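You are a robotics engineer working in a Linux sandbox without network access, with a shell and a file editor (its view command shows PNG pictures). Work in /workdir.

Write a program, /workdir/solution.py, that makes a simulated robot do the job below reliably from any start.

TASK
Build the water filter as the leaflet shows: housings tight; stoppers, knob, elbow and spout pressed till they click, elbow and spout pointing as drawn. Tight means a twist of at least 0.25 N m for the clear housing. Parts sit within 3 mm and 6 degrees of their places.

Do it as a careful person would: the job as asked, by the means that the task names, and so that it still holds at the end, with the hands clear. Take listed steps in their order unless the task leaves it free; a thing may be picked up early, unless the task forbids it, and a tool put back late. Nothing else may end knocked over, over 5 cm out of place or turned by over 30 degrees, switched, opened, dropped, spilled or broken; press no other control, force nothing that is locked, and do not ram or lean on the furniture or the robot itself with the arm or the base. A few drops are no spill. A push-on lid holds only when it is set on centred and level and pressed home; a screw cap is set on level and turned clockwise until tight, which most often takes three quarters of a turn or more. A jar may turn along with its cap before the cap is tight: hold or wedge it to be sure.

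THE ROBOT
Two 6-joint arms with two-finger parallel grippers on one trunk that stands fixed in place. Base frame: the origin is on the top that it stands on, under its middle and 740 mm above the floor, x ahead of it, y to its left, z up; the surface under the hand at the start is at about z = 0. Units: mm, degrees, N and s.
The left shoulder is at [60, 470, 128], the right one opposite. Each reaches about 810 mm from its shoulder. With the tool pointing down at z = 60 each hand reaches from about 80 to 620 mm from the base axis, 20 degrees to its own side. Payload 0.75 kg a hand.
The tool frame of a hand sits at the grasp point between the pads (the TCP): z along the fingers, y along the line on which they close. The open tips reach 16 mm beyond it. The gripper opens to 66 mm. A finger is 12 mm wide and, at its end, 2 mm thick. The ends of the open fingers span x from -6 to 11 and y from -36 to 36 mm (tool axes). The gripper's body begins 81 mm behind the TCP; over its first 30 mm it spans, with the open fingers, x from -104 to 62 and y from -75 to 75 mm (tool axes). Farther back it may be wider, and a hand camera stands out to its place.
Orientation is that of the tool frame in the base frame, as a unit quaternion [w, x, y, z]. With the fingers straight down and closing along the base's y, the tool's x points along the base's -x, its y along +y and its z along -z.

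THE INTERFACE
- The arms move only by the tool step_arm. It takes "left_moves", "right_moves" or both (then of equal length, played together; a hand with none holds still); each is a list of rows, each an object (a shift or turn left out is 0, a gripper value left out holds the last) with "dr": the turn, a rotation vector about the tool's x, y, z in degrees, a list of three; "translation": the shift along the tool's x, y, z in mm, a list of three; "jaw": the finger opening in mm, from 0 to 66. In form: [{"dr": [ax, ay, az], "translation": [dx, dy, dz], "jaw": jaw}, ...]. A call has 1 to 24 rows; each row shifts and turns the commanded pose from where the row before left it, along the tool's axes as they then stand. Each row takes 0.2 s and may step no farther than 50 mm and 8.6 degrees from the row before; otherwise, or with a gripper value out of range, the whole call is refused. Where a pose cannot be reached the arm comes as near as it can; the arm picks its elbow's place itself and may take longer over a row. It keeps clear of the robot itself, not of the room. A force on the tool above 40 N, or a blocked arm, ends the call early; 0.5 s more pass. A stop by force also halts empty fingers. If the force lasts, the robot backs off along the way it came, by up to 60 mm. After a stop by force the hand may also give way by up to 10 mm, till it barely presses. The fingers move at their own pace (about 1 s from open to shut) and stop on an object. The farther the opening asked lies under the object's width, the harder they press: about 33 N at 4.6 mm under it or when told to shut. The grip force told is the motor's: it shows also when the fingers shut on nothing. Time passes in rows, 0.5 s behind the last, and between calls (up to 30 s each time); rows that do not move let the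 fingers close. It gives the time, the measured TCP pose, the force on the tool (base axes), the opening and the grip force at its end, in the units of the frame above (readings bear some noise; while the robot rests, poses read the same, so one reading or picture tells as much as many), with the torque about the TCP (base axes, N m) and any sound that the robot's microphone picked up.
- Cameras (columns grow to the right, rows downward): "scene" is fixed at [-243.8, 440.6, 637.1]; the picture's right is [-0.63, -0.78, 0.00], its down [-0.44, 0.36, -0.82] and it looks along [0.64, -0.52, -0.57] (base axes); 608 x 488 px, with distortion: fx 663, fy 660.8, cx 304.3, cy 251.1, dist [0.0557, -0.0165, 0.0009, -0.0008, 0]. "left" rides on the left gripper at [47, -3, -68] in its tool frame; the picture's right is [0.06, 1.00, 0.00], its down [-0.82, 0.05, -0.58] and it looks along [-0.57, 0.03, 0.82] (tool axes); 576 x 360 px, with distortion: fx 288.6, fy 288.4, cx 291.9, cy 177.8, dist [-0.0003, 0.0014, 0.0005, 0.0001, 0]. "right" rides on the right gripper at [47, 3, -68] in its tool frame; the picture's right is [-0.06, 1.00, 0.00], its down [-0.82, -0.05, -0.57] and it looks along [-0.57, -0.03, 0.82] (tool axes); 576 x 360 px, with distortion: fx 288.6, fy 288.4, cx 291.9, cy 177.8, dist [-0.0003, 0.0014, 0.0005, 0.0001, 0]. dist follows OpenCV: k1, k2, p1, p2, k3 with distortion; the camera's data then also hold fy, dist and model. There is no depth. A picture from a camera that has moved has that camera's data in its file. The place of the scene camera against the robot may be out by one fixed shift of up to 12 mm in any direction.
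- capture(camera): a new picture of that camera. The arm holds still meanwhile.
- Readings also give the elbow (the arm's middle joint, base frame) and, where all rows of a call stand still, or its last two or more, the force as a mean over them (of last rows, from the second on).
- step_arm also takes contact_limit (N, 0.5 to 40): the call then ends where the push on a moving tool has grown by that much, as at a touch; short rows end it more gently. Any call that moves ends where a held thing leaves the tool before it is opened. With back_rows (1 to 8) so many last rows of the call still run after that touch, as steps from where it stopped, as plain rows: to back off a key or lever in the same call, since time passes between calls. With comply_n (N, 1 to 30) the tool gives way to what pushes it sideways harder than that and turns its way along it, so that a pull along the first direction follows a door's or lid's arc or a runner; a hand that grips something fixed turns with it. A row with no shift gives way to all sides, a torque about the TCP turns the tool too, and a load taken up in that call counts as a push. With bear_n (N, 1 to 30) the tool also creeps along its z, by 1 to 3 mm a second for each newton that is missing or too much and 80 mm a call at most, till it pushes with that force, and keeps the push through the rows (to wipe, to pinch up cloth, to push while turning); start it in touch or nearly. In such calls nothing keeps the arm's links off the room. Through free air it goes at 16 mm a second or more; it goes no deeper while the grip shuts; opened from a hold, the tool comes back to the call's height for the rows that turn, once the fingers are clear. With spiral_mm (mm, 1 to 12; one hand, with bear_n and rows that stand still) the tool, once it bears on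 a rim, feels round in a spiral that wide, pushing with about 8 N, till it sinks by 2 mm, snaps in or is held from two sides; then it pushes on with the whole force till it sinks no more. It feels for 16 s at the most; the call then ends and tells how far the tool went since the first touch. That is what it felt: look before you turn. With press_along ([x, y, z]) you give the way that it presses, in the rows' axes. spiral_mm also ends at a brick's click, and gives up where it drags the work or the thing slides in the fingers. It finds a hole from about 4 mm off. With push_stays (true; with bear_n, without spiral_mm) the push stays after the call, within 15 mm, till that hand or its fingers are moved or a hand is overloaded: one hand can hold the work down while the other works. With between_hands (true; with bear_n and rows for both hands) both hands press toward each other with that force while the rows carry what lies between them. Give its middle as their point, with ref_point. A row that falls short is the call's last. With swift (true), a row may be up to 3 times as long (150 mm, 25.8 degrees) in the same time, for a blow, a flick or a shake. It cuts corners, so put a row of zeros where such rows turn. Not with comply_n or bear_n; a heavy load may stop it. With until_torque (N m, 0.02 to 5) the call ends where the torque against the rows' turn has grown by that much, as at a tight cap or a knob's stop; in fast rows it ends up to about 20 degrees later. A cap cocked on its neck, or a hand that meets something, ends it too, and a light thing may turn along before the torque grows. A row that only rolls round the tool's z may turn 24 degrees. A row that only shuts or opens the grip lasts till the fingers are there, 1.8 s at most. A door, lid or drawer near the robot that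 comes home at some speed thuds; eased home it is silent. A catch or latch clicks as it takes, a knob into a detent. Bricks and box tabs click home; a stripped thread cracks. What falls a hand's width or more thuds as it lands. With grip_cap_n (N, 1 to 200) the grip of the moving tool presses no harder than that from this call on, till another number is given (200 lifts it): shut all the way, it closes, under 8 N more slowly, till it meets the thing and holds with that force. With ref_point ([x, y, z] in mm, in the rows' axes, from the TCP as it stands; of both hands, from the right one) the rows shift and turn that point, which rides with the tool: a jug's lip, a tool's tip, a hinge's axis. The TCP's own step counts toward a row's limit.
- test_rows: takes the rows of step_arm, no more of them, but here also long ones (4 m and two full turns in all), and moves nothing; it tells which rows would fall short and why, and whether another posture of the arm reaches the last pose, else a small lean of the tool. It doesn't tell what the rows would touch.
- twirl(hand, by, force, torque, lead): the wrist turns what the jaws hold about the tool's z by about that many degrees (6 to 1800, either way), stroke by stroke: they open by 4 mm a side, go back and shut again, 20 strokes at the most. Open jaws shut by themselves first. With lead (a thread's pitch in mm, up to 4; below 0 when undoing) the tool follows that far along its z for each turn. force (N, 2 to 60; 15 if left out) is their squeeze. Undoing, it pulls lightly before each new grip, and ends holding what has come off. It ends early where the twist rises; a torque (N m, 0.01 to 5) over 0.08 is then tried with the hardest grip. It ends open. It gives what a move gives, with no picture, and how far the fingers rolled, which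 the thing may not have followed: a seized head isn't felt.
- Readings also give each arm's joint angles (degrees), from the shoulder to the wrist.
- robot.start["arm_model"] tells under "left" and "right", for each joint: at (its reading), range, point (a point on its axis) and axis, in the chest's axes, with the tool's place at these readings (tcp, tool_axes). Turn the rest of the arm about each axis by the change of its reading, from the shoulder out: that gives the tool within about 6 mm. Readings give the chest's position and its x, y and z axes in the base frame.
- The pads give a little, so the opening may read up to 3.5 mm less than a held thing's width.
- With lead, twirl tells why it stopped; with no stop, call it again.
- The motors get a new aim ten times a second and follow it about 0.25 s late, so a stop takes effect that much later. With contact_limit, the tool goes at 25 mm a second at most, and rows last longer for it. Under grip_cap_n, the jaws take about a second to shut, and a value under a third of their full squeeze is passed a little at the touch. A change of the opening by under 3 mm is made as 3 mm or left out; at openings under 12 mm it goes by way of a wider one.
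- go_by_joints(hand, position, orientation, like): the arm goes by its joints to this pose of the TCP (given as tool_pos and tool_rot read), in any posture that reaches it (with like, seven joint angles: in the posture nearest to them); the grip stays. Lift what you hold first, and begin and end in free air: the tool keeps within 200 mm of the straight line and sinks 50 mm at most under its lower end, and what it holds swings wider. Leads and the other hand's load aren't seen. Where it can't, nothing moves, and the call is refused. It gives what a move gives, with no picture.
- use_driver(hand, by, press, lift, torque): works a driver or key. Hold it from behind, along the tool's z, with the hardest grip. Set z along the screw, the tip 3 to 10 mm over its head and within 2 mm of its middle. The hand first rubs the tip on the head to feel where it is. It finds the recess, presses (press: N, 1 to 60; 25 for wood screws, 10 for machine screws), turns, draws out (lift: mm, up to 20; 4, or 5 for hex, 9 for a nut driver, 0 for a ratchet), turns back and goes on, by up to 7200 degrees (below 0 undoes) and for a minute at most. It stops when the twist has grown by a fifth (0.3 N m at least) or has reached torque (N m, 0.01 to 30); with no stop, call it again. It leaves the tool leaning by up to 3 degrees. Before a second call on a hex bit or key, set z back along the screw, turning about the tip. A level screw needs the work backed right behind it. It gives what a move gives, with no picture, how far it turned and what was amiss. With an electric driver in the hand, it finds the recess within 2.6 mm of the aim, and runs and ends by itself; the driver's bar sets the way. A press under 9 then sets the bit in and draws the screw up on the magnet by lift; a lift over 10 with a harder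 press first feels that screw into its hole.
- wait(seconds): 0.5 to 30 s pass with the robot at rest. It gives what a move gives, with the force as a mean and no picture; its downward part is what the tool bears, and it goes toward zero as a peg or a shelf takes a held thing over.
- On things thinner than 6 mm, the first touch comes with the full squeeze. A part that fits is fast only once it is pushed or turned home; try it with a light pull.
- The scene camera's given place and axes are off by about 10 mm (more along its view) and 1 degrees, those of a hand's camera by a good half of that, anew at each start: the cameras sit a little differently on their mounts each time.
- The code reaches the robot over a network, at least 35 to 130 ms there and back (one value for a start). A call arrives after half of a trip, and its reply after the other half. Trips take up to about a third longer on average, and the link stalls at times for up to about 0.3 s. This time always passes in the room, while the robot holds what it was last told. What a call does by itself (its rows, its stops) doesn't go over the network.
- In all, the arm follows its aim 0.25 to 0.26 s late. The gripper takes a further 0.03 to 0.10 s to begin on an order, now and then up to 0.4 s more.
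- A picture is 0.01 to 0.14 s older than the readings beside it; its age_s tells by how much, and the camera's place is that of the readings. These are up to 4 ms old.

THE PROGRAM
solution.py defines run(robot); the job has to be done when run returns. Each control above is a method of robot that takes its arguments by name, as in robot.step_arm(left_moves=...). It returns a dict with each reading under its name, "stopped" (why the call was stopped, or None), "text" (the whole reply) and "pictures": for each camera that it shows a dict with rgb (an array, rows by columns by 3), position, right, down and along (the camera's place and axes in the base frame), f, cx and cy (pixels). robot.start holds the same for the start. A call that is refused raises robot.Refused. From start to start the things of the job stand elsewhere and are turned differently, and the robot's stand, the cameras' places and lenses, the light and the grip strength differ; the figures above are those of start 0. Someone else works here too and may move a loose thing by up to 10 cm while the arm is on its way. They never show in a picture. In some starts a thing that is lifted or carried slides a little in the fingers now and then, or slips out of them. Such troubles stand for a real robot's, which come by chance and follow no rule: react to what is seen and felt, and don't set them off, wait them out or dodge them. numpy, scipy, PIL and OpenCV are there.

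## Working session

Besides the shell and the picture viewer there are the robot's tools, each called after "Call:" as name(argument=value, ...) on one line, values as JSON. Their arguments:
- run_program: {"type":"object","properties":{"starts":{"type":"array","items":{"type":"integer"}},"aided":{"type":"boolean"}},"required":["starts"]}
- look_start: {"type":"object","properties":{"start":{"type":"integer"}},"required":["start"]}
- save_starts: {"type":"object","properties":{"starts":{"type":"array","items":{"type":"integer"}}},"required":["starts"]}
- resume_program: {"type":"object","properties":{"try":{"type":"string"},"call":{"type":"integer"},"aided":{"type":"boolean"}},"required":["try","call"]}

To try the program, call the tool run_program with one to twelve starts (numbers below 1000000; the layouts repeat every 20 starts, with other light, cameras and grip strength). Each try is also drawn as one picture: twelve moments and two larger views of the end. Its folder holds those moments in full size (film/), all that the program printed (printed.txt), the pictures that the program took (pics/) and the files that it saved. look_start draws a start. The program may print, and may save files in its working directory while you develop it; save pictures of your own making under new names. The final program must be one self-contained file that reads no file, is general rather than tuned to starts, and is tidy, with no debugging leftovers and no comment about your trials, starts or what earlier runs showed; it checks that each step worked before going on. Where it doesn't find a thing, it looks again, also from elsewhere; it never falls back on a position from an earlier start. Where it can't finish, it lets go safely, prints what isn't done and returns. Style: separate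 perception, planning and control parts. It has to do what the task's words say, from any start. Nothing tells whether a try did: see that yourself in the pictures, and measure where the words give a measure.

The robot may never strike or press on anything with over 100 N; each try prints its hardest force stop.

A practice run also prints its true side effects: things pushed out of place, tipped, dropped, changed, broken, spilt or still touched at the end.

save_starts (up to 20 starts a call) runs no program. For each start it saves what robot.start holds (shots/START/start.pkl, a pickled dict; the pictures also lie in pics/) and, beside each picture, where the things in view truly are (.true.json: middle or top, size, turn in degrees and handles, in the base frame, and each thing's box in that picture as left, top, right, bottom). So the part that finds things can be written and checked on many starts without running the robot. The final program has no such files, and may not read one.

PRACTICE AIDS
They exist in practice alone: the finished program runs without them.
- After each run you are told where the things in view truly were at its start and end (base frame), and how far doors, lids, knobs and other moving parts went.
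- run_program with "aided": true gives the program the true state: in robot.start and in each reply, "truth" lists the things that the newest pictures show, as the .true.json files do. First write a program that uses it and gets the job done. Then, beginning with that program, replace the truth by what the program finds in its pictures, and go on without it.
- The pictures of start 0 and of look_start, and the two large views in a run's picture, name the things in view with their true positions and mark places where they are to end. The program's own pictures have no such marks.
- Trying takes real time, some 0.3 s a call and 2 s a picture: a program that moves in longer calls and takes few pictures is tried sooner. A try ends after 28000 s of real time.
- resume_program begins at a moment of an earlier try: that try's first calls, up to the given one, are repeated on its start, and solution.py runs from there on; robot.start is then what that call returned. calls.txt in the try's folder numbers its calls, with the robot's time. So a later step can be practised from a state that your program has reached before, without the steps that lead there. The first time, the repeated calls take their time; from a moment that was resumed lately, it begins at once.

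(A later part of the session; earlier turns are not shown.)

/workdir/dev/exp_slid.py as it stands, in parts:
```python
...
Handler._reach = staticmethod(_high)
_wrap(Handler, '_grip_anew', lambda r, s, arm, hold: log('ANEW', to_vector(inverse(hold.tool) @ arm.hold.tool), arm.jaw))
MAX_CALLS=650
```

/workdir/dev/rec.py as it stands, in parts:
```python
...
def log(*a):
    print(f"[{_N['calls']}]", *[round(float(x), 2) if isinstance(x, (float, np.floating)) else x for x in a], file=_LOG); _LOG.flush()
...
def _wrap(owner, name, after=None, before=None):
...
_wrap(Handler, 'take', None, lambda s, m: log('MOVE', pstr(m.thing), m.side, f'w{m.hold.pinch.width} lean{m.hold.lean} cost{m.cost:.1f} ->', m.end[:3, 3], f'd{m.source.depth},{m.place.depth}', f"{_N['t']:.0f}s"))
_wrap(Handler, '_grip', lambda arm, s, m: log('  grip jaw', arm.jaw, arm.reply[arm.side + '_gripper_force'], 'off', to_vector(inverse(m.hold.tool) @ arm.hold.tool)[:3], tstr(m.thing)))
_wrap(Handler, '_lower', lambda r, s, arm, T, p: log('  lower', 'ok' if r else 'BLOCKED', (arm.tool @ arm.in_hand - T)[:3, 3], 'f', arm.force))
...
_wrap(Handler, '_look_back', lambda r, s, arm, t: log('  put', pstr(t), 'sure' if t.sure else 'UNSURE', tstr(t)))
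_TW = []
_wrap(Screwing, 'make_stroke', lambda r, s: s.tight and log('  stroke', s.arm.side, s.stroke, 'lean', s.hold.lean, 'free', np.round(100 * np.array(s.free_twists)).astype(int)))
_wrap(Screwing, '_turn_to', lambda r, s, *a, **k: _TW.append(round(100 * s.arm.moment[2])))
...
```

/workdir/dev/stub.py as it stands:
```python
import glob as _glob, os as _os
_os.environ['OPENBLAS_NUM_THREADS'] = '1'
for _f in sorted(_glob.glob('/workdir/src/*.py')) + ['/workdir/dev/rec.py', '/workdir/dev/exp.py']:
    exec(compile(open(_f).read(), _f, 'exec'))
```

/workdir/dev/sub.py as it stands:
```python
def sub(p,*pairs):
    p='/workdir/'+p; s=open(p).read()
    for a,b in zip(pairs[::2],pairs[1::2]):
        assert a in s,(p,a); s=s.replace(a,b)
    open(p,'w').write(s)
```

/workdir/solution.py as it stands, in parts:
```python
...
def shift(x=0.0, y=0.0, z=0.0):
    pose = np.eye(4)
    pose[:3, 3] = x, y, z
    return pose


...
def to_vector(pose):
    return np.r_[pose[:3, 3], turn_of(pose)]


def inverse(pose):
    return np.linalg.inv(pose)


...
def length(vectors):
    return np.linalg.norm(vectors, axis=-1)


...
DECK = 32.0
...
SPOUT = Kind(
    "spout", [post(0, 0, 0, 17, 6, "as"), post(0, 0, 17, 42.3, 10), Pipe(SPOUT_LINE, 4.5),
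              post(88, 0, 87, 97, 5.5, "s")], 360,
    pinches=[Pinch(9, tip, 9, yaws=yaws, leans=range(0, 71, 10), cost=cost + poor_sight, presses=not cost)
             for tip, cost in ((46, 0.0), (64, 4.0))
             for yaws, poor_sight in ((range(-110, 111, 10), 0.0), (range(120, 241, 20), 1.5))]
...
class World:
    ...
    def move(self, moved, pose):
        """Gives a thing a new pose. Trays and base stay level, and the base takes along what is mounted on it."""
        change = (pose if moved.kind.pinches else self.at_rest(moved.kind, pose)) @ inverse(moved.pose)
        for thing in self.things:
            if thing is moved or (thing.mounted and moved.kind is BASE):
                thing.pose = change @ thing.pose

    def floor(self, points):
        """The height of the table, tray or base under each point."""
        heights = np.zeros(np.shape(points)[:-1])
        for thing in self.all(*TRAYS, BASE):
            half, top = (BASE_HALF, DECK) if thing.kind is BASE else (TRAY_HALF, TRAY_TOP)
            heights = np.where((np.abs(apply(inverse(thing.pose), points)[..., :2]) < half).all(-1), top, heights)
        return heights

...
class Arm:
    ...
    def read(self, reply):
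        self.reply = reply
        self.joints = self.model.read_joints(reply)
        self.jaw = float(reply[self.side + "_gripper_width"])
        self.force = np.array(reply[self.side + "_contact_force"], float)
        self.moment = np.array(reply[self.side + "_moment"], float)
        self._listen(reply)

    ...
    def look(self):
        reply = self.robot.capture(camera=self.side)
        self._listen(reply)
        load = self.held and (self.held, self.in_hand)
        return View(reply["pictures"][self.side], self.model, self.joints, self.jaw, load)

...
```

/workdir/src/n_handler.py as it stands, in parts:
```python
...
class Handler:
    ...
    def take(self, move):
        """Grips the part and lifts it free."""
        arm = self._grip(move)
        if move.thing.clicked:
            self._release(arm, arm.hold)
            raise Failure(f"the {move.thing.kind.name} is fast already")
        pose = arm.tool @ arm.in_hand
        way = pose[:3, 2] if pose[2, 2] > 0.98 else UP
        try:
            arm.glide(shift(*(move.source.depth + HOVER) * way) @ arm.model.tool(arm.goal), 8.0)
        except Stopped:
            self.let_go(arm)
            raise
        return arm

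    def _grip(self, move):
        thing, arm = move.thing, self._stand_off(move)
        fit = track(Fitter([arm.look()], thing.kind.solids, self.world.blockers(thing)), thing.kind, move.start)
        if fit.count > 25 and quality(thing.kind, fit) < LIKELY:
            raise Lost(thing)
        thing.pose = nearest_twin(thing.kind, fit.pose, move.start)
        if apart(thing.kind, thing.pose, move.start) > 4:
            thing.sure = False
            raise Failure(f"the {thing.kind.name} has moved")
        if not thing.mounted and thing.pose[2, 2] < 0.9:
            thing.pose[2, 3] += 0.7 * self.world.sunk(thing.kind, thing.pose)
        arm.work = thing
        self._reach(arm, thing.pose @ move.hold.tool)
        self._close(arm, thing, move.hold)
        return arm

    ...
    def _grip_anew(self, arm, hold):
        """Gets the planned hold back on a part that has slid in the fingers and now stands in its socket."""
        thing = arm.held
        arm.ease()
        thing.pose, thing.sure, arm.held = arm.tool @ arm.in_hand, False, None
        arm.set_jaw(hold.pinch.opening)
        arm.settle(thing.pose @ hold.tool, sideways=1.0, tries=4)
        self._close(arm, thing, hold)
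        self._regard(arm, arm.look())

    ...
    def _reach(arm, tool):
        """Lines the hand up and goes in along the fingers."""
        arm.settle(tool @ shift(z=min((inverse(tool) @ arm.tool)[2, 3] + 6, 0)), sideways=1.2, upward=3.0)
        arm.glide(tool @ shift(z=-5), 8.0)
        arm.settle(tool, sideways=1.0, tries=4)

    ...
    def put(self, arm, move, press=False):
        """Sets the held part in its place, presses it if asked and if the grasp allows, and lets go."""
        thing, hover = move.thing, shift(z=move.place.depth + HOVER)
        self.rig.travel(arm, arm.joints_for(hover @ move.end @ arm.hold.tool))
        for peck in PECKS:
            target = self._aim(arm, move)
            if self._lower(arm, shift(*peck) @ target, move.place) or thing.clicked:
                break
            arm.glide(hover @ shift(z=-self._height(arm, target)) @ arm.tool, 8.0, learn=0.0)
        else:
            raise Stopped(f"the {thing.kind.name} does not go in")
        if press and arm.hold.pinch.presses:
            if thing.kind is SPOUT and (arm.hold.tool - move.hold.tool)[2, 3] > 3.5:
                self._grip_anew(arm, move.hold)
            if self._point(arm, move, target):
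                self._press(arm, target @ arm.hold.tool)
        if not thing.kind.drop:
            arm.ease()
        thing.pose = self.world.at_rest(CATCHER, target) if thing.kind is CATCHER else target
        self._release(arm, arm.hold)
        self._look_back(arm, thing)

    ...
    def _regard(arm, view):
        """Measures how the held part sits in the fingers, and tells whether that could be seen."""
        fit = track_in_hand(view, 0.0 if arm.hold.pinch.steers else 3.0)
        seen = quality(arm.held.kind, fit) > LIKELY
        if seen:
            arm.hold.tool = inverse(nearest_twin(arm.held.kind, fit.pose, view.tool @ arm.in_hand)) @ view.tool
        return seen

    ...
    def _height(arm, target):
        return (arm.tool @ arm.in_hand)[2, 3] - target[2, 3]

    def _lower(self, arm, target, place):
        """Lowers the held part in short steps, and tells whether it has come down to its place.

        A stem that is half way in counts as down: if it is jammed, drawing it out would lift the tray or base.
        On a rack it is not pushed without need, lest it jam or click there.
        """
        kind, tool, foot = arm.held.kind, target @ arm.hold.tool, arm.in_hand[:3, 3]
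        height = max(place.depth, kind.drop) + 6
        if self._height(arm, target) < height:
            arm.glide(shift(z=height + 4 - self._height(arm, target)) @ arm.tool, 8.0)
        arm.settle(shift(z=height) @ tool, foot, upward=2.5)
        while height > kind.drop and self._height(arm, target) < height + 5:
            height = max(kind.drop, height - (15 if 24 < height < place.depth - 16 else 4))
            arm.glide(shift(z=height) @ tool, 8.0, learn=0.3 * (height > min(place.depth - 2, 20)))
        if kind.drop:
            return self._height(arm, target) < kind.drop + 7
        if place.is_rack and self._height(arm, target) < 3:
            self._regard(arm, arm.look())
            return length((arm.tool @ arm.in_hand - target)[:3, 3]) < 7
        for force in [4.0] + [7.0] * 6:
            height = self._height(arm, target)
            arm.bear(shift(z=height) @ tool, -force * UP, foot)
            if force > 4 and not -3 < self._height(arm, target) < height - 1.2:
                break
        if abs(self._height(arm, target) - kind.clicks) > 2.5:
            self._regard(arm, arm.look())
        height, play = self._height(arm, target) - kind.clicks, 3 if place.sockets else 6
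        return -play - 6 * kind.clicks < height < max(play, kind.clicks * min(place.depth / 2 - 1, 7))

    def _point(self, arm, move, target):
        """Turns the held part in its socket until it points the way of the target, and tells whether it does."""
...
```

View /workdir/view/a.jpg

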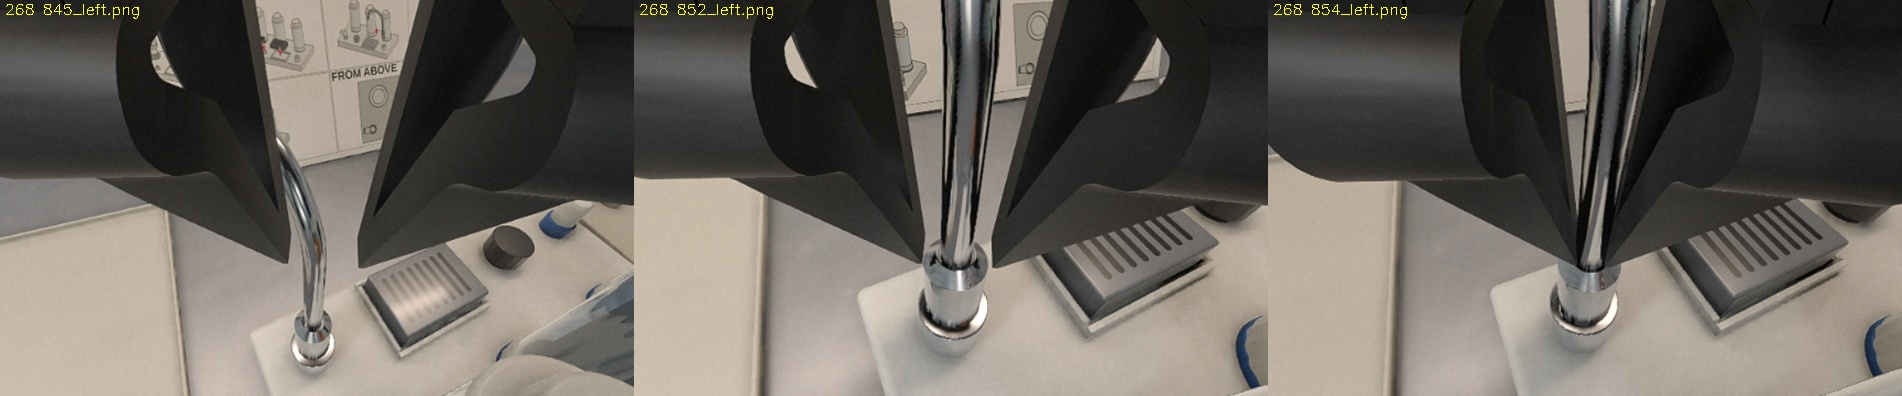

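```bash
cd /workdir && python3 - <<'E'
exec(open('/workdir/dev/sub.py').read())
sub('src/n_handler.py',
'''        """Grips the part and lifts it free."""
        arm = self._grip(move)
''','''        """Grips the part and lifts it free. In the outlet, fingers shut on the spout's collar would wedge it home."""
        arm = self._grip(move, 7.0 * (move.thing.kind is SPOUT and self.world.floor(move.start[:3, 3]) == DECK))
''',
'''    def _grip(self, move):
''','''    def _grip(self, move, higher=0.0):
''',
'''        self._reach(arm, thing.pose @ move.hold.tool)
''','''        self._reach(arm, thing.pose @ shift(z=higher) @ move.hold.tool)
''',
'''        """Gets the planned hold back on a part that has slid in the fingers and now stands in its socket."""
''','''        """Gets the planned hold on a part that is held too high to be pressed and now stands in its socket."""
''',
'''                self._grip_anew(arm, move.hold)
''','''                self._point(arm, move, target)
                self._grip_anew(arm, move.hold)
''',
'''        if place.is_rack and self._height(arm, target) < 3:
            self._regard(arm, arm.look())
            return length((arm.tool @ arm.in_hand - target)[:3, 3]) < 7
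        for force in [4.0] + [7.0] * 6:
            height = self._height(arm, target)
''','''        for force in [4.0] + [7.0] * 6:
            height = self._height(arm, target)
            if place.is_rack and height < 3:
                self._regard(arm, arm.look())
                return length((arm.tool @ arm.in_hand - target)[:3, 3]) < 7
''')
sub('dev/rec.py','''lambda arm, s, m: log('  grip jaw\'''','''lambda arm, s, m, *a: log('  grip jaw\'''',
'''_TW = []
''','''_wrap(Handler, '_grip_anew', lambda r, s, arm, hold: log('ANEW', to_vector(inverse(hold.tool) @ arm.hold.tool), arm.jaw))
_TW = []
''')
E
: > dev/exp.py; cp dev/stub.py solution.py; python3 -c "
exec(open('/workdir/dev/env.py').read())"; rm -rf runs/054_*
```

```text
(no output)
```

Call:
run_program(starts=[268,274,270,262,260,148,154,140], aided=true)

```text
start 268: the program ran to its end; ended at 1779 s after 1139 calls; force stops 0; side effects: none; picture: runs/057_start268/film.png
truly, at the start (base frame, mm): filter base middle [320.0, -92.0, 33.0], turned 96.0 degrees; seal ring middle [316.0, 324.0, 14.0], turned -90.0 degrees; sediment cartridge middle [493.0, 156.0, 49.0], turned -90.0 degrees; seal ring middle [316.0, 240.0, 14.0], turned -90.0 degrees; carbon cartridge middle [493.0, 324.0, 49.0], turned -90.0 degrees; seal ring middle [316.0, 156.0, 14.0], turned -90.0 degrees; ceramic cartridge middle [493.0, 240.0, 49.0], turned -90.0 degrees; drip catcher middle [321.0, -421.0, 14.0], turned 69.0 degrees; green stopper middle [413.0, 324.0, 13.0], turned -90.0 degrees; clear housing middle [496.0, -316.0, 72.0], turned -90.0 degrees; green stopper middle [429.0, 273.0, 13.0], turned -175.0 degrees; clear housing middle [496.0, -400.0, 72.0], turned -90.0 degrees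; green stopper middle [414.0, 119.0, 13.0], turned 113.0 degrees; clear housing middle [496.0, -484.0, 72.0], turned -90.0 degrees; valve knob middle [374.0, -305.0, 13.0], turned 161.0 degrees; spout middle [410.0, -444.0, 80.0], turned -90.0 degrees
truly, at the end (base frame, mm): filter base middle [319.0, -91.0, 33.0], turned 95.0 degrees; seal ring middle [276.0, 0.0, 35.0], turned 21.0 degrees; sediment cartridge middle [294.0, -189.0, 94.0], turned 155.0 degrees; seal ring middle [285.0, -96.0, 35.0], turned 19.0 degrees; carbon cartridge middle [285.0, -94.0, 94.0], turned -130.0 degrees; seal ring middle [295.0, -189.0, 35.0], turned 110.0 degrees; ceramic cartridge middle [277.0, 0.0, 94.0], turned -115.0 degrees; drip catcher middle [361.0, -57.0, 42.0], turned -85.0 degrees; green stopper middle [277.0, 0.0, 140.0], turned -85.0 degrees; clear housing middle [277.0, 0.0, 105.0], turned -44.0 degrees; green stopper middle [285.0, -94.0, 140.0], turned -20.0 degrees; clear housing middle [286.0, -95.0, 105.0], turned 122.0 degrees; clear housing middle [295.0, -189.0, 105.0], turned -136.0 degrees; inlet elbow middle [376.0, -213.0, 52.0], turned 99.0 degrees; valve knob middle [368.0, -139.0, 46.0], turned -134.0 degrees; spout middle [355.0, -12.0, 110.0], turned 95.0 degrees

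start 274: the program ran to its end; ended at 1586 s after 939 calls; force stops 0; side effects: none; picture: runs/057_start274/film.png
truly, at the start (base frame, mm): filter base middle [344.0, -196.0, 33.0], turned 90.0 degrees; seal ring middle [316.0, 224.0, 14.0], turned -90.0 degrees; sediment cartridge middle [493.0, 56.0, 49.0], turned -90.0 degrees; seal ring middle [316.0, 140.0, 14.0], turned -90.0 degrees; carbon cartridge middle [493.0, 224.0, 49.0], turned -90.0 degrees; seal ring middle [316.0, 56.0, 14.0], turned -90.0 degrees; ceramic cartridge middle [493.0, 140.0, 49.0], turned -90.0 degrees; drip catcher middle [330.0, -562.0, 14.0], turned 127.0 degrees; green stopper middle [413.0, 224.0, 13.0], turned -90.0 degrees; clear housing middle [496.0, -416.0, 72.0], turned -90.0 degrees; green stopper middle [379.0, 95.0, 13.0], turned 102.0 degrees; clear housing middle [496.0, -500.0, 72.0], turned -90.0 degrees; green stopper middle [446.0, 101.0, 13.0], turned -100.0 degrees; clear housing middle [496.0, -584.0, 72.0], turned -90.0 degrees; inlet elbow middle [301.0, -400.0, 12.0], turned 70.0 degrees; valve knob middle [336.0, -456.0, 13.0], turned -84.0 degrees
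truly, at the end (base frame, mm): filter base middle [345.0, -196.0, 33.0], turned 90.0 degrees; seal ring middle [309.0, -100.0, 35.0], turned 76.0 degrees; sediment cartridge middle [311.0, -291.0, 94.0], turned 120.0 degrees; seal ring middle [310.0, -195.0, 35.0], turned 105.0 degrees; carbon cartridge middle [310.0, -196.0, 94.0], turned -74.0 degrees; seal ring middle [312.0, -291.0, 35.0], turned 105.0 degrees; ceramic cartridge middle [310.0, -101.0, 94.0], turned -120.0 degrees; drip catcher middle [389.0, -165.0, 42.0], turned 90.0 degrees; clear housing middle [311.0, -291.0, 105.0], turned 60.0 degrees; green stopper middle [311.0, -291.0, 140.0], turned -104.0 degrees; clear housing middle [311.0, -196.0, 105.0], turned -107.0 degrees; clear housing middle [310.0, -101.0, 105.0], turned 161.0 degrees; inlet elbow middle [390.0, -322.0, 52.0], turned 91.0 degrees; valve knob middle [389.0, -247.0, 46.0], turned 157.0 degrees; spout middle [388.0, -119.0, 110.0], turned 90.0 degrees; parts tray middle [397.0, -499.0, 12.0], turned -90.0 degrees

start 270: the program ran to its end; ended at 1818 s after 1048 calls; force stops 0; side effects: none; picture: runs/057_start270/film.png
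truly, at the start (base frame, mm): filter base middle [345.0, -45.0, 33.0], turned 150.0 degrees; seal ring middle [301.0, 395.0, 14.0], turned -88.0 degrees; sediment cartridge middle [484.0, 233.0, 49.0], turned -88.0 degrees; seal ring middle [304.0, 311.0, 14.0], turned -88.0 degrees; carbon cartridge middle [478.0, 401.0, 49.0], turned -88.0 degrees; seal ring middle [307.0, 227.0, 14.0], turned -88.0 degrees; ceramic cartridge middle [481.0, 317.0, 49.0], turned -88.0 degrees; drip catcher middle [329.0, -247.0, 14.0], turned -2.0 degrees; green stopper middle [398.0, 398.0, 13.0], turned -88.0 degrees; clear housing middle [496.0, -266.0, 72.0], turned -90.0 degrees; green stopper middle [374.0, 269.0, 13.0], turned 8.0 degrees; clear housing middle [496.0, -350.0, 72.0], turned -90.0 degrees; green stopper middle [416.0, 266.0, 13.0], turned -22.0 degrees; clear housing middle [496.0, -434.0, 72.0], turned -90.0 degrees; inlet elbow middle [434.0, -281.0, 12.0], turned 6.0 degrees; valve knob middle [368.0, -386.0, 13.0], turned 167.0 degrees
truly, at the end (base frame, mm): filter base middle [345.0, -45.0, 33.0], turned 150.0 degrees; seal ring middle [246.0, -27.0, 35.0], turned 18.0 degrees; sediment cartridge middle [410.0, -121.0, 94.0], turned 138.0 degrees; seal ring middle [327.0, -75.0, 35.0], turned 17.0 degrees; carbon cartridge middle [327.0, -74.0, 94.0], turned -133.0 degrees; seal ring middle [410.0, -121.0, 35.0], turned 48.0 degrees; ceramic cartridge middle [246.0, -27.0, 94.0], turned -132.0 degrees; drip catcher middle [341.0, 9.0, 42.0], turned -30.0 degrees; green stopper middle [410.0, -121.0, 140.0], turned 64.0 degrees; clear housing middle [328.0, -74.0, 105.0], turned -109.0 degrees; green stopper middle [327.0, -74.0, 140.0], turned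 99.0 degrees; clear housing middle [245.0, -27.0, 105.0], turned -64.0 degrees; green stopper middle [246.0, -27.0, 140.0], turned 100.0 degrees; clear housing middle [410.0, -121.0, 105.0], turned -171.0 degrees; inlet elbow middle [149.0, 100.0, 18.0], turned -55.0 degrees; valve knob middle [412.0, -32.0, 46.0], turned 3.0 degrees
Stopped: the elbow is lost. Not mounted: elbow, spout.

start 262: the program ran to its end; ended at 1321 s after 840 calls; force stops 0; side effects: none; picture: runs/057_start262/film.png
truly, at the start (base frame, mm): filter base middle [378.0, -105.0, 33.0], turned 3.0 degrees; seal ring middle [303.0, 331.0, 14.0], turned -87.0 degrees; sediment cartridge middle [488.0, 172.0, 49.0], turned -87.0 degrees; seal ring middle [307.0, 247.0, 14.0], turned -87.0 degrees; carbon cartridge middle [480.0, 340.0, 49.0], turned -87.0 degrees; seal ring middle [311.0, 163.0, 14.0], turned -87.0 degrees; ceramic cartridge middle [484.0, 256.0, 49.0], turned -87.0 degrees; drip catcher middle [309.0, -410.0, 14.0], turned -17.0 degrees; green stopper middle [400.0, 336.0, 13.0], turned -87.0 degrees; clear housing middle [496.0, -316.0, 72.0], turned -90.0 degrees; green stopper middle [320.0, 98.0, 12.0], turned -175.0 degrees; clear housing middle [496.0, -400.0, 72.0], turned -90.0 degrees; green stopper middle [428.0, 227.0, 13.0], turned -122.0 degrees; clear housing middle [496.0, -484.0, 72.0], turned -90.0 degrees; inlet elbow middle [423.0, -283.0, 14.0], turned -17.0 degrees; valve knob middle [313.0, -325.0, 13.0], turned -90.0 degrees
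truly, at the end (base frame, mm): filter base middle [373.0, -111.0, 33.0], turned 1.0 degrees; seal ring middle [373.0, -76.0, 34.0], turned 79.0 degrees; sediment cartridge middle [278.0, -78.0, 94.0], turned -161.0 degrees; seal ring middle [278.0, -77.0, 34.0], turned 48.0 degrees; carbon cartridge middle [373.0, -77.0, 94.0], turned -146.0 degrees; seal ring middle [468.0, -75.0, 35.0], turned -71.0 degrees; ceramic cartridge middle [468.0, -75.0, 94.0], turned 123.0 degrees; drip catcher middle [403.0, -155.0, 42.0], turned -179.0 degrees; clear housing middle [373.0, -77.0, 105.0], turned -139.0 degrees; green stopper middle [468.0, -75.0, 140.0], turned -144.0 degrees; clear housing middle [468.0, -75.0, 105.0], turned 174.0 degrees; clear housing middle [278.0, -78.0, 105.0], turned -82.0 degrees; inlet elbow middle [247.0, -156.0, 52.0], turned 0.0 degrees; valve knob middle [322.0, -155.0, 46.0], turned -102.0 degrees; spout middle [450.0, -154.0, 110.0], turned 1.0 degrees; parts tray middle [398.0, -400.0, 12.0], turned -90.0 degrees

start 260: the program ran to its end; ended at 1538 s after 922 calls; force stops 0; side effects: none; picture: runs/057_start260/film.png
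truly, at the start (base frame, mm): filter base middle [365.0, -134.0, 33.0], turned 110.0 degrees; seal ring middle [316.0, 274.0, 14.0], turned -90.0 degrees; sediment cartridge middle [493.0, 106.0, 49.0], turned -90.0 degrees; seal ring middle [316.0, 190.0, 14.0], turned -90.0 degrees; carbon cartridge middle [493.0, 274.0, 49.0], turned -90.0 degrees; seal ring middle [316.0, 106.0, 14.0], turned -90.0 degrees; ceramic cartridge middle [493.0, 190.0, 49.0], turned -90.0 degrees; drip catcher middle [354.0, -493.0, 14.0], turned -111.0 degrees; green stopper middle [413.0, 274.0, 13.0], turned -90.0 degrees; clear housing middle [496.0, -366.0, 72.0], turned -90.0 degrees; green stopper middle [379.0, 174.0, 13.0], turned -43.0 degrees; clear housing middle [496.0, -450.0, 72.0], turned -90.0 degrees; green stopper middle [402.0, 233.0, 13.0], turned 163.0 degrees; clear housing middle [496.0, -534.0, 72.0], turned -90.0 degrees; inlet elbow middle [384.0, -361.0, 12.0], turned 178.0 degrees; valve knob middle [313.0, -375.0, 13.0], turned -90.0 degrees
truly, at the end (base frame, mm): filter base middle [365.0, -134.0, 33.0], turned 110.0 degrees; seal ring middle [301.0, -56.0, 34.0], turned 80.0 degrees; sediment cartridge middle [365.0, -235.0, 94.0], turned 125.0 degrees; seal ring middle [333.0, -147.0, 35.0], turned 153.0 degrees; carbon cartridge middle [333.0, -146.0, 94.0], turned -145.0 degrees; seal ring middle [364.0, -235.0, 35.0], turned 124.0 degrees; ceramic cartridge middle [301.0, -56.0, 94.0], turned -176.0 degrees; drip catcher middle [397.0, -92.0, 42.0], turned 109.0 degrees; green stopper middle [301.0, -56.0, 140.0], turned 64.0 degrees; clear housing middle [301.0, -56.0, 105.0], turned -32.0 degrees; clear housing middle [365.0, -235.0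, 105.0], turned -73.0 degrees; green stopper middle [333.0, -146.0, 140.0], turned -12.0 degrees; clear housing middle [333.0, -146.0, 105.0], turned -106.0 degrees; inlet elbow middle [449.0, -239.0, 52.0], turned 110.0 degrees; valve knob middle [424.0, -169.0, 46.0], turned -71.0 degrees; spout middle [381.0, -48.0, 110.0], turned 110.0 degrees

start 148: the program ran to its end; ended at 1334 s after 838 calls; force stops 0; side effects: none; picture: runs/057_start148/film.png
truly, at the start (base frame, mm): filter base middle [320.0, -92.0, 33.0], turned 96.0 degrees; seal ring middle [316.0, 324.0, 14.0], turned -90.0 degrees; sediment cartridge middle [493.0, 156.0, 49.0], turned -90.0 degrees; seal ring middle [316.0, 240.0, 14.0], turned -90.0 degrees; carbon cartridge middle [493.0, 324.0, 49.0], turned -90.0 degrees; seal ring middle [316.0, 156.0, 14.0], turned -90.0 degrees; ceramic cartridge middle [493.0, 240.0, 49.0], turned -90.0 degrees; drip catcher middle [321.0, -421.0, 14.0], turned 69.0 degrees; green stopper middle [413.0, 324.0, 13.0], turned -90.0 degrees; clear housing middle [496.0, -316.0, 72.0], turned -90.0 degrees; green stopper middle [429.0, 273.0, 13.0], turned -175.0 degrees; clear housing middle [496.0, -400.0, 72.0], turned -90.0 degrees; green stopper middle [414.0, 119.0, 13.0], turned 113.0 degrees; clear housing middle [496.0, -484.0, 72.0], turned -90.0 degrees; inlet elbow middle [419.0, -305.0, 12.0], turned 77.0 degrees; valve knob middle [374.0, -305.0, 13.0], turned 161.0 degrees
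truly, at the end (base frame, mm): filter base middle [320.0, -92.0, 33.0], turned 96.0 degrees; seal ring middle [276.0, -1.0, 35.0], turned 21.0 degrees; sediment cartridge middle [295.0, -189.0, 94.0], turned 155.0 degrees; seal ring middle [286.0, -95.0, 35.0], turned 19.0 degrees; carbon cartridge middle [285.0, -95.0, 94.0], turned -130.0 degrees; ceramic cartridge middle [276.0, -1.0, 94.0], turned -114.0 degrees; drip catcher middle [360.0, -57.0, 42.0], turned -84.0 degrees; clear housing middle [276.0, 0.0, 105.0], turned -59.0 degrees; green stopper middle [285.0, -95.0, 140.0], turned -21.0 degrees; clear housing middle [286.0, -95.0, 105.0], turned 122.0 degrees; clear housing middle [295.0, -190.0, 105.0], turned 61.0 degrees; inlet elbow middle [376.0, -213.0, 52.0], turned 96.0 degrees; valve knob middle [368.0, -139.0, 46.0], turned -134.0 degrees; spout middle [356.0, -12.0, 110.0], turned 96.0 degrees; parts tray middle [398.0, -400.0, 12.0], turned -90.0 degrees; red towel middle [498.0, 591.0, 23.0], its own corners [[538.0, 620.0, 6.0], [544.0, 708.0, 15.0], [511.0, 577.0, 56.0], [420.0, 473.0, 1.0]], 20% lying open

start 154: the program ran to its end; ended at 1375 s after 859 calls; force stops 0; side effects: none; picture: runs/057_start154/film.png
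truly, at the start (base frame, mm): filter base middle [344.0, -196.0, 33.0], turned 91.0 degrees; seal ring middle [316.0, 224.0, 14.0], turned -90.0 degrees; sediment cartridge middle [493.0, 56.0, 49.0], turned -90.0 degrees; seal ring middle [316.0, 140.0, 14.0], turned -90.0 degrees; carbon cartridge middle [493.0, 224.0, 49.0], turned -90.0 degrees; seal ring middle [316.0, 56.0, 14.0], turned -90.0 degrees; ceramic cartridge middle [493.0, 140.0, 49.0], turned -90.0 degrees; drip catcher middle [330.0, -562.0, 14.0], turned 127.0 degrees; green stopper middle [413.0, 224.0, 13.0], turned -90.0 degrees; clear housing middle [496.0, -416.0, 72.0], turned -90.0 degrees; green stopper middle [379.0, 95.0, 13.0], turned 102.0 degrees; clear housing middle [496.0, -500.0, 72.0], turned -90.0 degrees; green stopper middle [446.0, 101.0, 13.0], turned -100.0 degrees; clear housing middle [496.0, -584.0, 72.0], turned -90.0 degrees; inlet elbow middle [301.0, -400.0, 12.0], turned 70.0 degrees; valve knob middle [336.0, -456.0, 13.0], turned -84.0 degrees
truly, at the end (base frame, mm): filter base middle [344.0, -195.0, 33.0], turned 90.0 degrees; seal ring middle [309.0, -100.0, 35.0], turned 75.0 degrees; sediment cartridge middle [311.0, -290.0, 94.0], turned 75.0 degrees; carbon cartridge middle [310.0, -196.0, 94.0], turned -69.0 degrees; ceramic cartridge middle [309.0, -100.0, 94.0], turned -116.0 degrees; drip catcher middle [388.0, -164.0, 42.0], turned 90.0 degrees; clear housing middle [311.0, -290.0, 105.0], turned 76.0 degrees; clear housing middle [310.0, -195.0, 105.0], turned -123.0 degrees; clear housing middle [309.0, -100.0, 105.0], turned -124.0 degrees; inlet elbow middle [389.0, -321.0, 52.0], turned 91.0 degrees; valve knob middle [389.0, -247.0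, 46.0], turned 157.0 degrees; spout middle [392.0, -118.0, 110.0], turned 97.0 degrees; parts tray middle [398.0, -497.0, 12.0], turned -90.0 degrees
The spout has clicked, but does not point as drawn.

start 140: the program ran to its end; ended at 1565 s after 960 calls; force stops 0; side effects: none; picture: runs/057_start140/film.png
truly, at the start (base frame, mm): filter base middle [365.0, -134.0, 33.0], turned 110.0 degrees; seal ring middle [316.0, 274.0, 14.0], turned -90.0 degrees; sediment cartridge middle [493.0, 106.0, 49.0], turned -90.0 degrees; seal ring middle [316.0, 190.0, 14.0], turned -90.0 degrees; carbon cartridge middle [493.0, 274.0, 49.0], turned -90.0 degrees; seal ring middle [316.0, 106.0, 14.0], turned -90.0 degrees; ceramic cartridge middle [493.0, 190.0, 49.0], turned -90.0 degrees; drip catcher middle [354.0, -493.0, 14.0], turned -111.0 degrees; green stopper middle [413.0, 274.0, 13.0], turned -90.0 degrees; clear housing middle [496.0, -366.0, 72.0], turned -90.0 degrees; green stopper middle [379.0, 174.0, 13.0], turned -43.0 degrees; clear housing middle [496.0, -450.0, 72.0], turned -90.0 degrees; green stopper middle [402.0, 233.0, 13.0], turned 163.0 degrees; clear housing middle [496.0, -534.0, 72.0], turned -90.0 degrees; inlet elbow middle [383.0, -362.0, 12.0], turned 178.0 degrees; valve knob middle [313.0, -375.0, 13.0], turned -90.0 degrees
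truly, at the end (base frame, mm): filter base middle [365.0, -133.0, 33.0], turned 110.0 degrees; seal ring middle [301.0, -56.0, 35.0], turned 80.0 degrees; sediment cartridge middle [365.0, -233.0, 94.0], turned 125.0 degrees; seal ring middle [334.0, -144.0, 34.0], turned -176.0 degrees; carbon cartridge middle [333.0, -144.0, 94.0], turned -146.0 degrees; ceramic cartridge middle [301.0, -55.0, 94.0], turned -176.0 degrees; drip catcher middle [397.0, -89.0, 42.0], turned 110.0 degrees; green stopper middle [301.0, -55.0, 140.0], turned 64.0 degrees; clear housing middle [301.0, -55.0, 105.0], turned -33.0 degrees; clear housing middle [365.0, -234.0, 105.0], turned -117.0 degrees; clear housing middle [333.0, -144.0, 105.0], turned -60.0 degrees; inlet elbow middle [449.0, -237.0, 52.0], turned 110.0 degrees; valve knob middle [424.0, -167.0, 46.0], turned -70.0 degrees; spout middle [383.0, -46.0, 110.0], turned 112.0 degrees; parts tray middle [394.0, -450.0, 12.0], turned -90.0 degrees; red towel middle [499.0, 540.0, 23.0], its own corners [[538.0, 570.0, 6.0], [544.0, 657.0, 15.0], [511.0, 527.0, 56.0], [421.0, 423.0, 1.0]], 20% lying open
```

```bash
cd /workdir; for r in runs/057_*; do echo == $r; grep "FAILURE\|POKE\|SEARCH\|END" $r/log.txt | cut -c1-170; done; awk '/MOVE spout/{f=1} f' runs/057_start154/log.txt | cut -c1-150
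```

```text
== runs/057_start140
[960] END 1564s cpu 238s views 118
== runs/057_start148
[838] END 1334s cpu 183s views 108
== runs/057_start154
[312] FAILURE Lost('the stopper is not where it was') ['_bring', 'take', '_grip']
[312] SEARCH stopper [413.4 224.9  13. ] y-180 t0 TRUE [381. 179.  17.] y-57.0 t74
[859] END 1375s cpu 179s views 112
== runs/057_start260
[922] END 1538s cpu 220s views 112
== runs/057_start262
[840] END 1321s cpu 165s views 94
== runs/057_start268
[810] FAILURE Stopped('the spout does not go in') ['_bring', 'put']
[899] FAILURE Lost('the spout is not where it was') []
[899] SEARCH spout [387.2  35.4 127.6] y-166 t0 
[980] FAILURE Lost('the spout is not where it was') []
[980] SEARCH spout [313.4  30.2 112. ] y-5 t0 
[1139] END 1779s cpu 292s views 161
== runs/057_start270
[775] FAILURE NoWay('the left arm cannot reach the pose') ['_bring', 'put', '_aim', 'joints_for']
[825] FAILURE Lost('the elbow is not where it was') []
[825] SEARCH elbow [269.6  57.9  63.8] y-149 t0 TRUE [192.  87.  18.] y-148.0 t167
[889] FAILURE Lost('the elbow is not where it was') []
[889] SEARCH elbow [257.5  43.9  55.1] y70 t0 TRUE [149. 100.  18.] y-55.0 t167
[1048] END 1818s cpu 260s views 176
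== runs/057_start274
[151] FAILURE Failure('the white cartridge has moved') ['_bring', 'take', '_grip']
[678] FAILURE Lost('the elbow is not where it was') ['_bring', 'take', '_grip']
[678] SEARCH elbow [ 304.7 -401.3   13. ] y69 t90 TRUE [ 301. -450.   12.] y70.0 t90
[837] FAILURE Failure('the spout has moved') ['_bring', 'take', '_grip']
[939] END 1586s cpu 229s views 128
[759] MOVE spout [ 415.6 -545.6   78.3] y-90 t4 right w9 lean10 cost12.9 -> [390.5 -78.2  38. ] d16.0,16.0 1186s
[763]   track v92 q1.26 n306 [0.4 1.9 0.4] [-0.3  0.3  0. ]
[768]   grip jaw 8.3 30.9 off [ 0.6  0.1 -0.8] 
[772]   inhand v93 q1.30 n268 [ 0.3 -1.1 -0.5] [-1.3 -0.4  0.4]
[772]   socket 0.76 n129 [-0.5 -0.   0.1] [-0.  0.  0.]
[781]   inhand v94 q1.33 n274 [ 0.  -0.1 -0.3] [-0.   0.   0.1]
[781]   lower ok [0.4 0.7 2.1] f [1.  1.3 3.2]
[785]   track v95 q1.13 n290 [ 0.6 -0.6  0.6] [ 1.1 -0.2  1.1]
[785]   put spout [ 405.9 -119.2  112. ] y112 t1 sure 
[785] MOVE spout [ 405.9 -119.2  112. ] y112 t1 left w9 lean30 cost8.2 -> [390.  -78.3  34.3] d12.0,16.0 1243s
[790]   track v96 q1.17 n403 [-0.9  1.4 -0.7] [-0.5  1.  -1.5]
[796]   grip jaw 8.3 31.3 off [-4.1 -0.2 -5.9] 
[800]   inhand v97 q0.95 n366 [ 0.2  1.2 -0.6] [ 0.7 -0.6  2.3]
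[800]   socket 0.90 n67 [-0.6 -0.  -0.1] [ 0. -0.  0.]
[806]   bear 7.0 [389.7 -74.9  36.3] f [-1.2  2.5  7.2]
[807]   bear 7.0 [390.3 -75.8  36.2] f [  9.9 -12.6  14.8]
[807]   lower ok [0.9 2.5 2. ] f [  9.9 -12.6  14.8]
[816]   socket 0.61 n471 [ 1.1  0.5 -0.3] [ 0.1 -0.1 -0.2]
[818]   rollfit v100 q1.10 n757 [-1.  -2.3  0.4] [ 1.3 -0.3  3.5]
[818]   ROLL 3.64  TRUE [ 344. -195.   33.] y90.0 t0
[828]   socket 0.68 n474 [-0.   0.5 -0.8] [ 0.  -0.   0.1]
[830]   rollfit v103 q1.11 n767 [-0.7 -1.8  0.3] [ 1.8 -0.3 -0.4]
[830]   ROLL -0.47  TRUE [ 344. -195.   33.] y90.0 t0
[835]   inhand v104 q1.04 n318 [-0.5 -1.4  0.8] [-0.3 -0.2 -5.5]
[835] ANEW [ 2.  -0.1 -0.6 -2.7  0.1 -4.8] 8.3
[843]   socket 0.64 n409 [ 0.4 -0.4  0.2] [-0.   0.   0.1]
[845]   rollfit v107 q1.01 n860 [-1.  -1.3 -1.3] [ 2.9 -0.7  6.4]
[845]   ROLL 0.98  TRUE [ 344. -195.   33.] y90.0 t0
[846]   bear 12.0 [388.9 -75.7  36.6] f [ 10.  -14.3  15.2]
[847] << heard: snap
[847]   bear 17.0 [389.4 -73.8  35. ] f [ 4.  -5.6 15.3]
[851]   track v108 q1.12 n318 [-0.2  1.  -0.4] [-0.1  0.2  4.5]
[851]   put spout [ 389.9 -120.3  108.1] y91 t0 UNSURE 
[858]   find v111 r30 spout ['1.16  [ 394.9 -119.7  109. ] y97 t1']
[858]   socket 0.80 n522 [-0.9  0.4 -0.3] [-0. -0.  0.]
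[858] EXAMINE True spout [ 394.  -119.3  109. ] y97 t1 
[859] END 1375s cpu 179s views 112
```

```bash
cd /workdir && awk '/MOVE elbow/{f=1} f' runs/057_start270/log.txt | cut -c1-165 | grep -v "\[\]$" | head -70
```

```text
[695] MOVE elbow [ 431.7 -278.8   11.7] y5 t88 right w36 lean20 cost43.4 -> [416.   53.1   9. ] d0.0,0.0 1175s
[699]   track v74 q1.00 n184 [-0.3  0.5  2. ] [3.5 1.3 0.6]
[705]   grip jaw 35.9 33.1 off [-1.2  0.   0.9] TRUE [ 434. -278.   12.] y5.0 t90
[710]   inhand v75 q0.92 n201 [ 0.4 -0.3 -0.3] [-0.9  0.7 -0.4]
[717]   bear 7.0 [415.8  52.2  10.4] f [-4.6 -7.1  8.5]
[717]   lower ok [-0.3 -0.9  1.4] f [-4.6 -7.1  8.5]
[721]   track v76 q0.77 n176 [ 0.8  0.8 -0.3] [-0.6 -0.   1. ]
[721]   put elbow [405.5  70.6   8.5] y-119 t90 sure TRUE [407.  70.   8.] y-119.0 t90
[721] MOVE elbow [405.5  70.6   8.5] y-119 t90 left w35 lean-60 cost34.3 -> [262.4  51.6  37. ] d0.0,16.0 1229s
[726]   track v77 q0.93 n183 [ 0.3 -0.2  0.3] [-0.2  0.4  0.5]
[735]   grip jaw 33.7 33.2 off [-0.6  0.3  0.5] TRUE [407.  68.   8.] y-119.0 t90
[740]   inhand v78 q1.24 n174 [-0.5  0.2  0.5] [-0.1 -1.3  2.6]
[740]   socket 0.70 n85 [-0.7  1.  -0.1] [-0. -0. -0.]
[753]   bear 7.0 [260.8  51.9  40. ] f [-1.3 -4.5  8.4]
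[753]   lower ok [-0.8 -0.8  3.1] f [-1.3 -4.5  8.4]
[757]   track v79 q1.02 n168 [ 0.5 -1.   0.9] [ 0.5 -0.2 -0.8]
[757]   put elbow [258.9  43.   55.7] y69 t1 sure TRUE [262.  44.  58.] y70.0 t0
[757] MOVE elbow [258.9  43.   55.7] y69 t1 left w18 lean35 cost12.6 -> [466.4 -64.7  32.5] d16.0,12.0 1291s
[762]   track v80 q0.85 n150 [-1.6 -0.1  0.8] [-0. -0.  1.]
[771]   grip jaw 16.5 32.4 off [ 0.3 -0.1  0.9] TRUE [261.  44.  58.] y70.0 t0
[775]   inhand v81 q0.99 n154 [ 19.1 -19.9  25.8] [-53.3 -55.1  -2.6]
[775]   socket 0.80 n218 [-0.5  0.7 -0.1] [-0.   0.   0.2]
[775] FAILURE NoWay('the left arm cannot reach the pose') ['_bring', 'put', '_aim', 'joints_for']
[779]   inhand v82 q0.53 n149 [-3.8 -1.9 -3.4] [-1.1  1.5  1.4]
[779]   socket 0.85 n119 [0.2 0.1 0.2] [-0.   0.  -0.1]
[788]   bear 7.0 [261.2  51.3  45.9] f [-3.9  3.1  9. ]
[789]   inhand v83 q0.43 n183 [-11.6  -2.8   2.8] [-2.   5.9 -3.4]
[789]   lower BLOCKED [ 0.3 -1.4  8.7] f [-3.9  3.1  9. ]
[791]   inhand v84 q0.59 n151 [-9.  -2.4 -0.2] [-1.6  4.4 -2.4]
[791]   socket 0.76 n94 [ 1.   0.8 -0. ] [ 0.  -0.   0.1]
[799]   bear 7.0 [262.   52.8  46.1] f [ 0.3 -0.3 11.3]
[800]   inhand v85 q0.32 n160 [-1.4 -0.6  0.1] [-0.2  0.4  0. ]
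[800]   lower BLOCKED [ 0.1 -0.6  9.1] f [ 0.3 -0.3 11.3]
[802]   inhand v86 q0.40 n184 [-6.9 -2.  -3.2] [-1.2  3.3 -1.3]
[813]   bear 7.0 [261.8  53.1  45.9] f [-0.4  1.  13.4]
[814]   inhand v87 q0.33 n157 [-1.4 -0.6  0.1] [-0.2  0.4  0.3]
[814]   lower BLOCKED [ 0.3 -0.4 13.8] f [-0.4  1.  13.4]
[825] EXAMINE False elbow [269.6  57.9  63.8] y-149 t0 TRUE [192.  87.  18.] y-148.0 t167
[825] SEARCH elbow [269.6  57.9  63.8] y-149 t0 TRUE [192.  87.  18.] y-148.0 t167
[831]   find v93 r200.0 elbow ['0.56  [187.7  86.4   7.1] y-149 t12']
[838]   find v96 r30 elbow ['0.71  [191.6  78.8   7. ] y-148 t64']
[838] EXAMINE True elbow [191.6  78.8   7. ] y-148 t64 TRUE [192.  87.  18.] y-148.0 t167
[846]   find v99 r30 right tray ['0.97  [ 396.5 -349.5    6.6] y180 t0']
[846] EXAMINE True right tray [ 396.5 -349.5    6.5] y180 t0 
[846] MOVE elbow [191.6  78.8   7. ] y-148 t64 left w35 lean-40 cost31.9 -> [261.8  53.4  37. ] d0.0,16.0 1424s
[850]   track v100 q0.89 n171 [-1.8 -0.4  0.2] [ 0.1 -0.3 -2.8]
[860]   grip jaw 33.8 33.0 off [-0.6  0.1  0.8] TRUE [190.  85.  18.] y-149.0 t167
[864]   inhand v101 q0.73 n222 [ 8.2 -8.2 -6. ] [-9.9 -5.2 -2.9]
[864]   socket 0.71 n150 [-1.3 -0.9  0.1] [-0.   0.  -0.1]
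[875]   inhand v102 q0.68 n238 [ 0.1 -0.   0. ] [-0.   0.1  0.3]
[875]   lower ok [-0.7 -1.3  1.3] f [ 0.  -1.7  3.7]
[879]   track v103 q0.27 n170 [0.4 0.4 0. ] [ 0.   0.  -0.1]
[879]   put elbow [257.5  43.9  55.1] y70 t0 UNSURE TRUE [149. 100.  18.] y-55.0 t167
[889] EXAMINE False elbow [257.5  43.9  55.1] y70 t0 TRUE [149. 100.  18.] y-55.0 t167
[889] SEARCH elbow [257.5  43.9  55.1] y70 t0 TRUE [149. 100.  18.] y-55.0 t167
[896]   find v109 r200.0 elbow ['0.55  [148.1  99.4   8.2] y-59 t12']
[904] EXAMINE False elbow [148.1  99.4   8.2] y-59 t12 TRUE [149. 100.  18.] y-55.0 t167
[911]   find v115 r200.0 elbow ['0.51  [148.6  98.8   7.7] y-59 t12']
[919] EXAMINE False elbow [148.6  98.8   7.7] y-59 t12 TRUE [149. 100.  18.] y-55.0 t167
[926]   find v121 r200.0 elbow ['0.52  [146.9  98.    7.5] y-55 t14']
[935] EXAMINE False elbow [146.9  98.    7.5] y-55 t14 TRUE [149. 100.  18.] y-55.0 t167
[1035]   find v169 r110 spout ['0.83  [ 408.4 -391.3   81.4] y-91 t3']
[1047]   find v175 r110 spout ['0.71  [ 417.7 -453.    78.6] y109 t3']
[1048] END 1818s cpu 260s views 176
```

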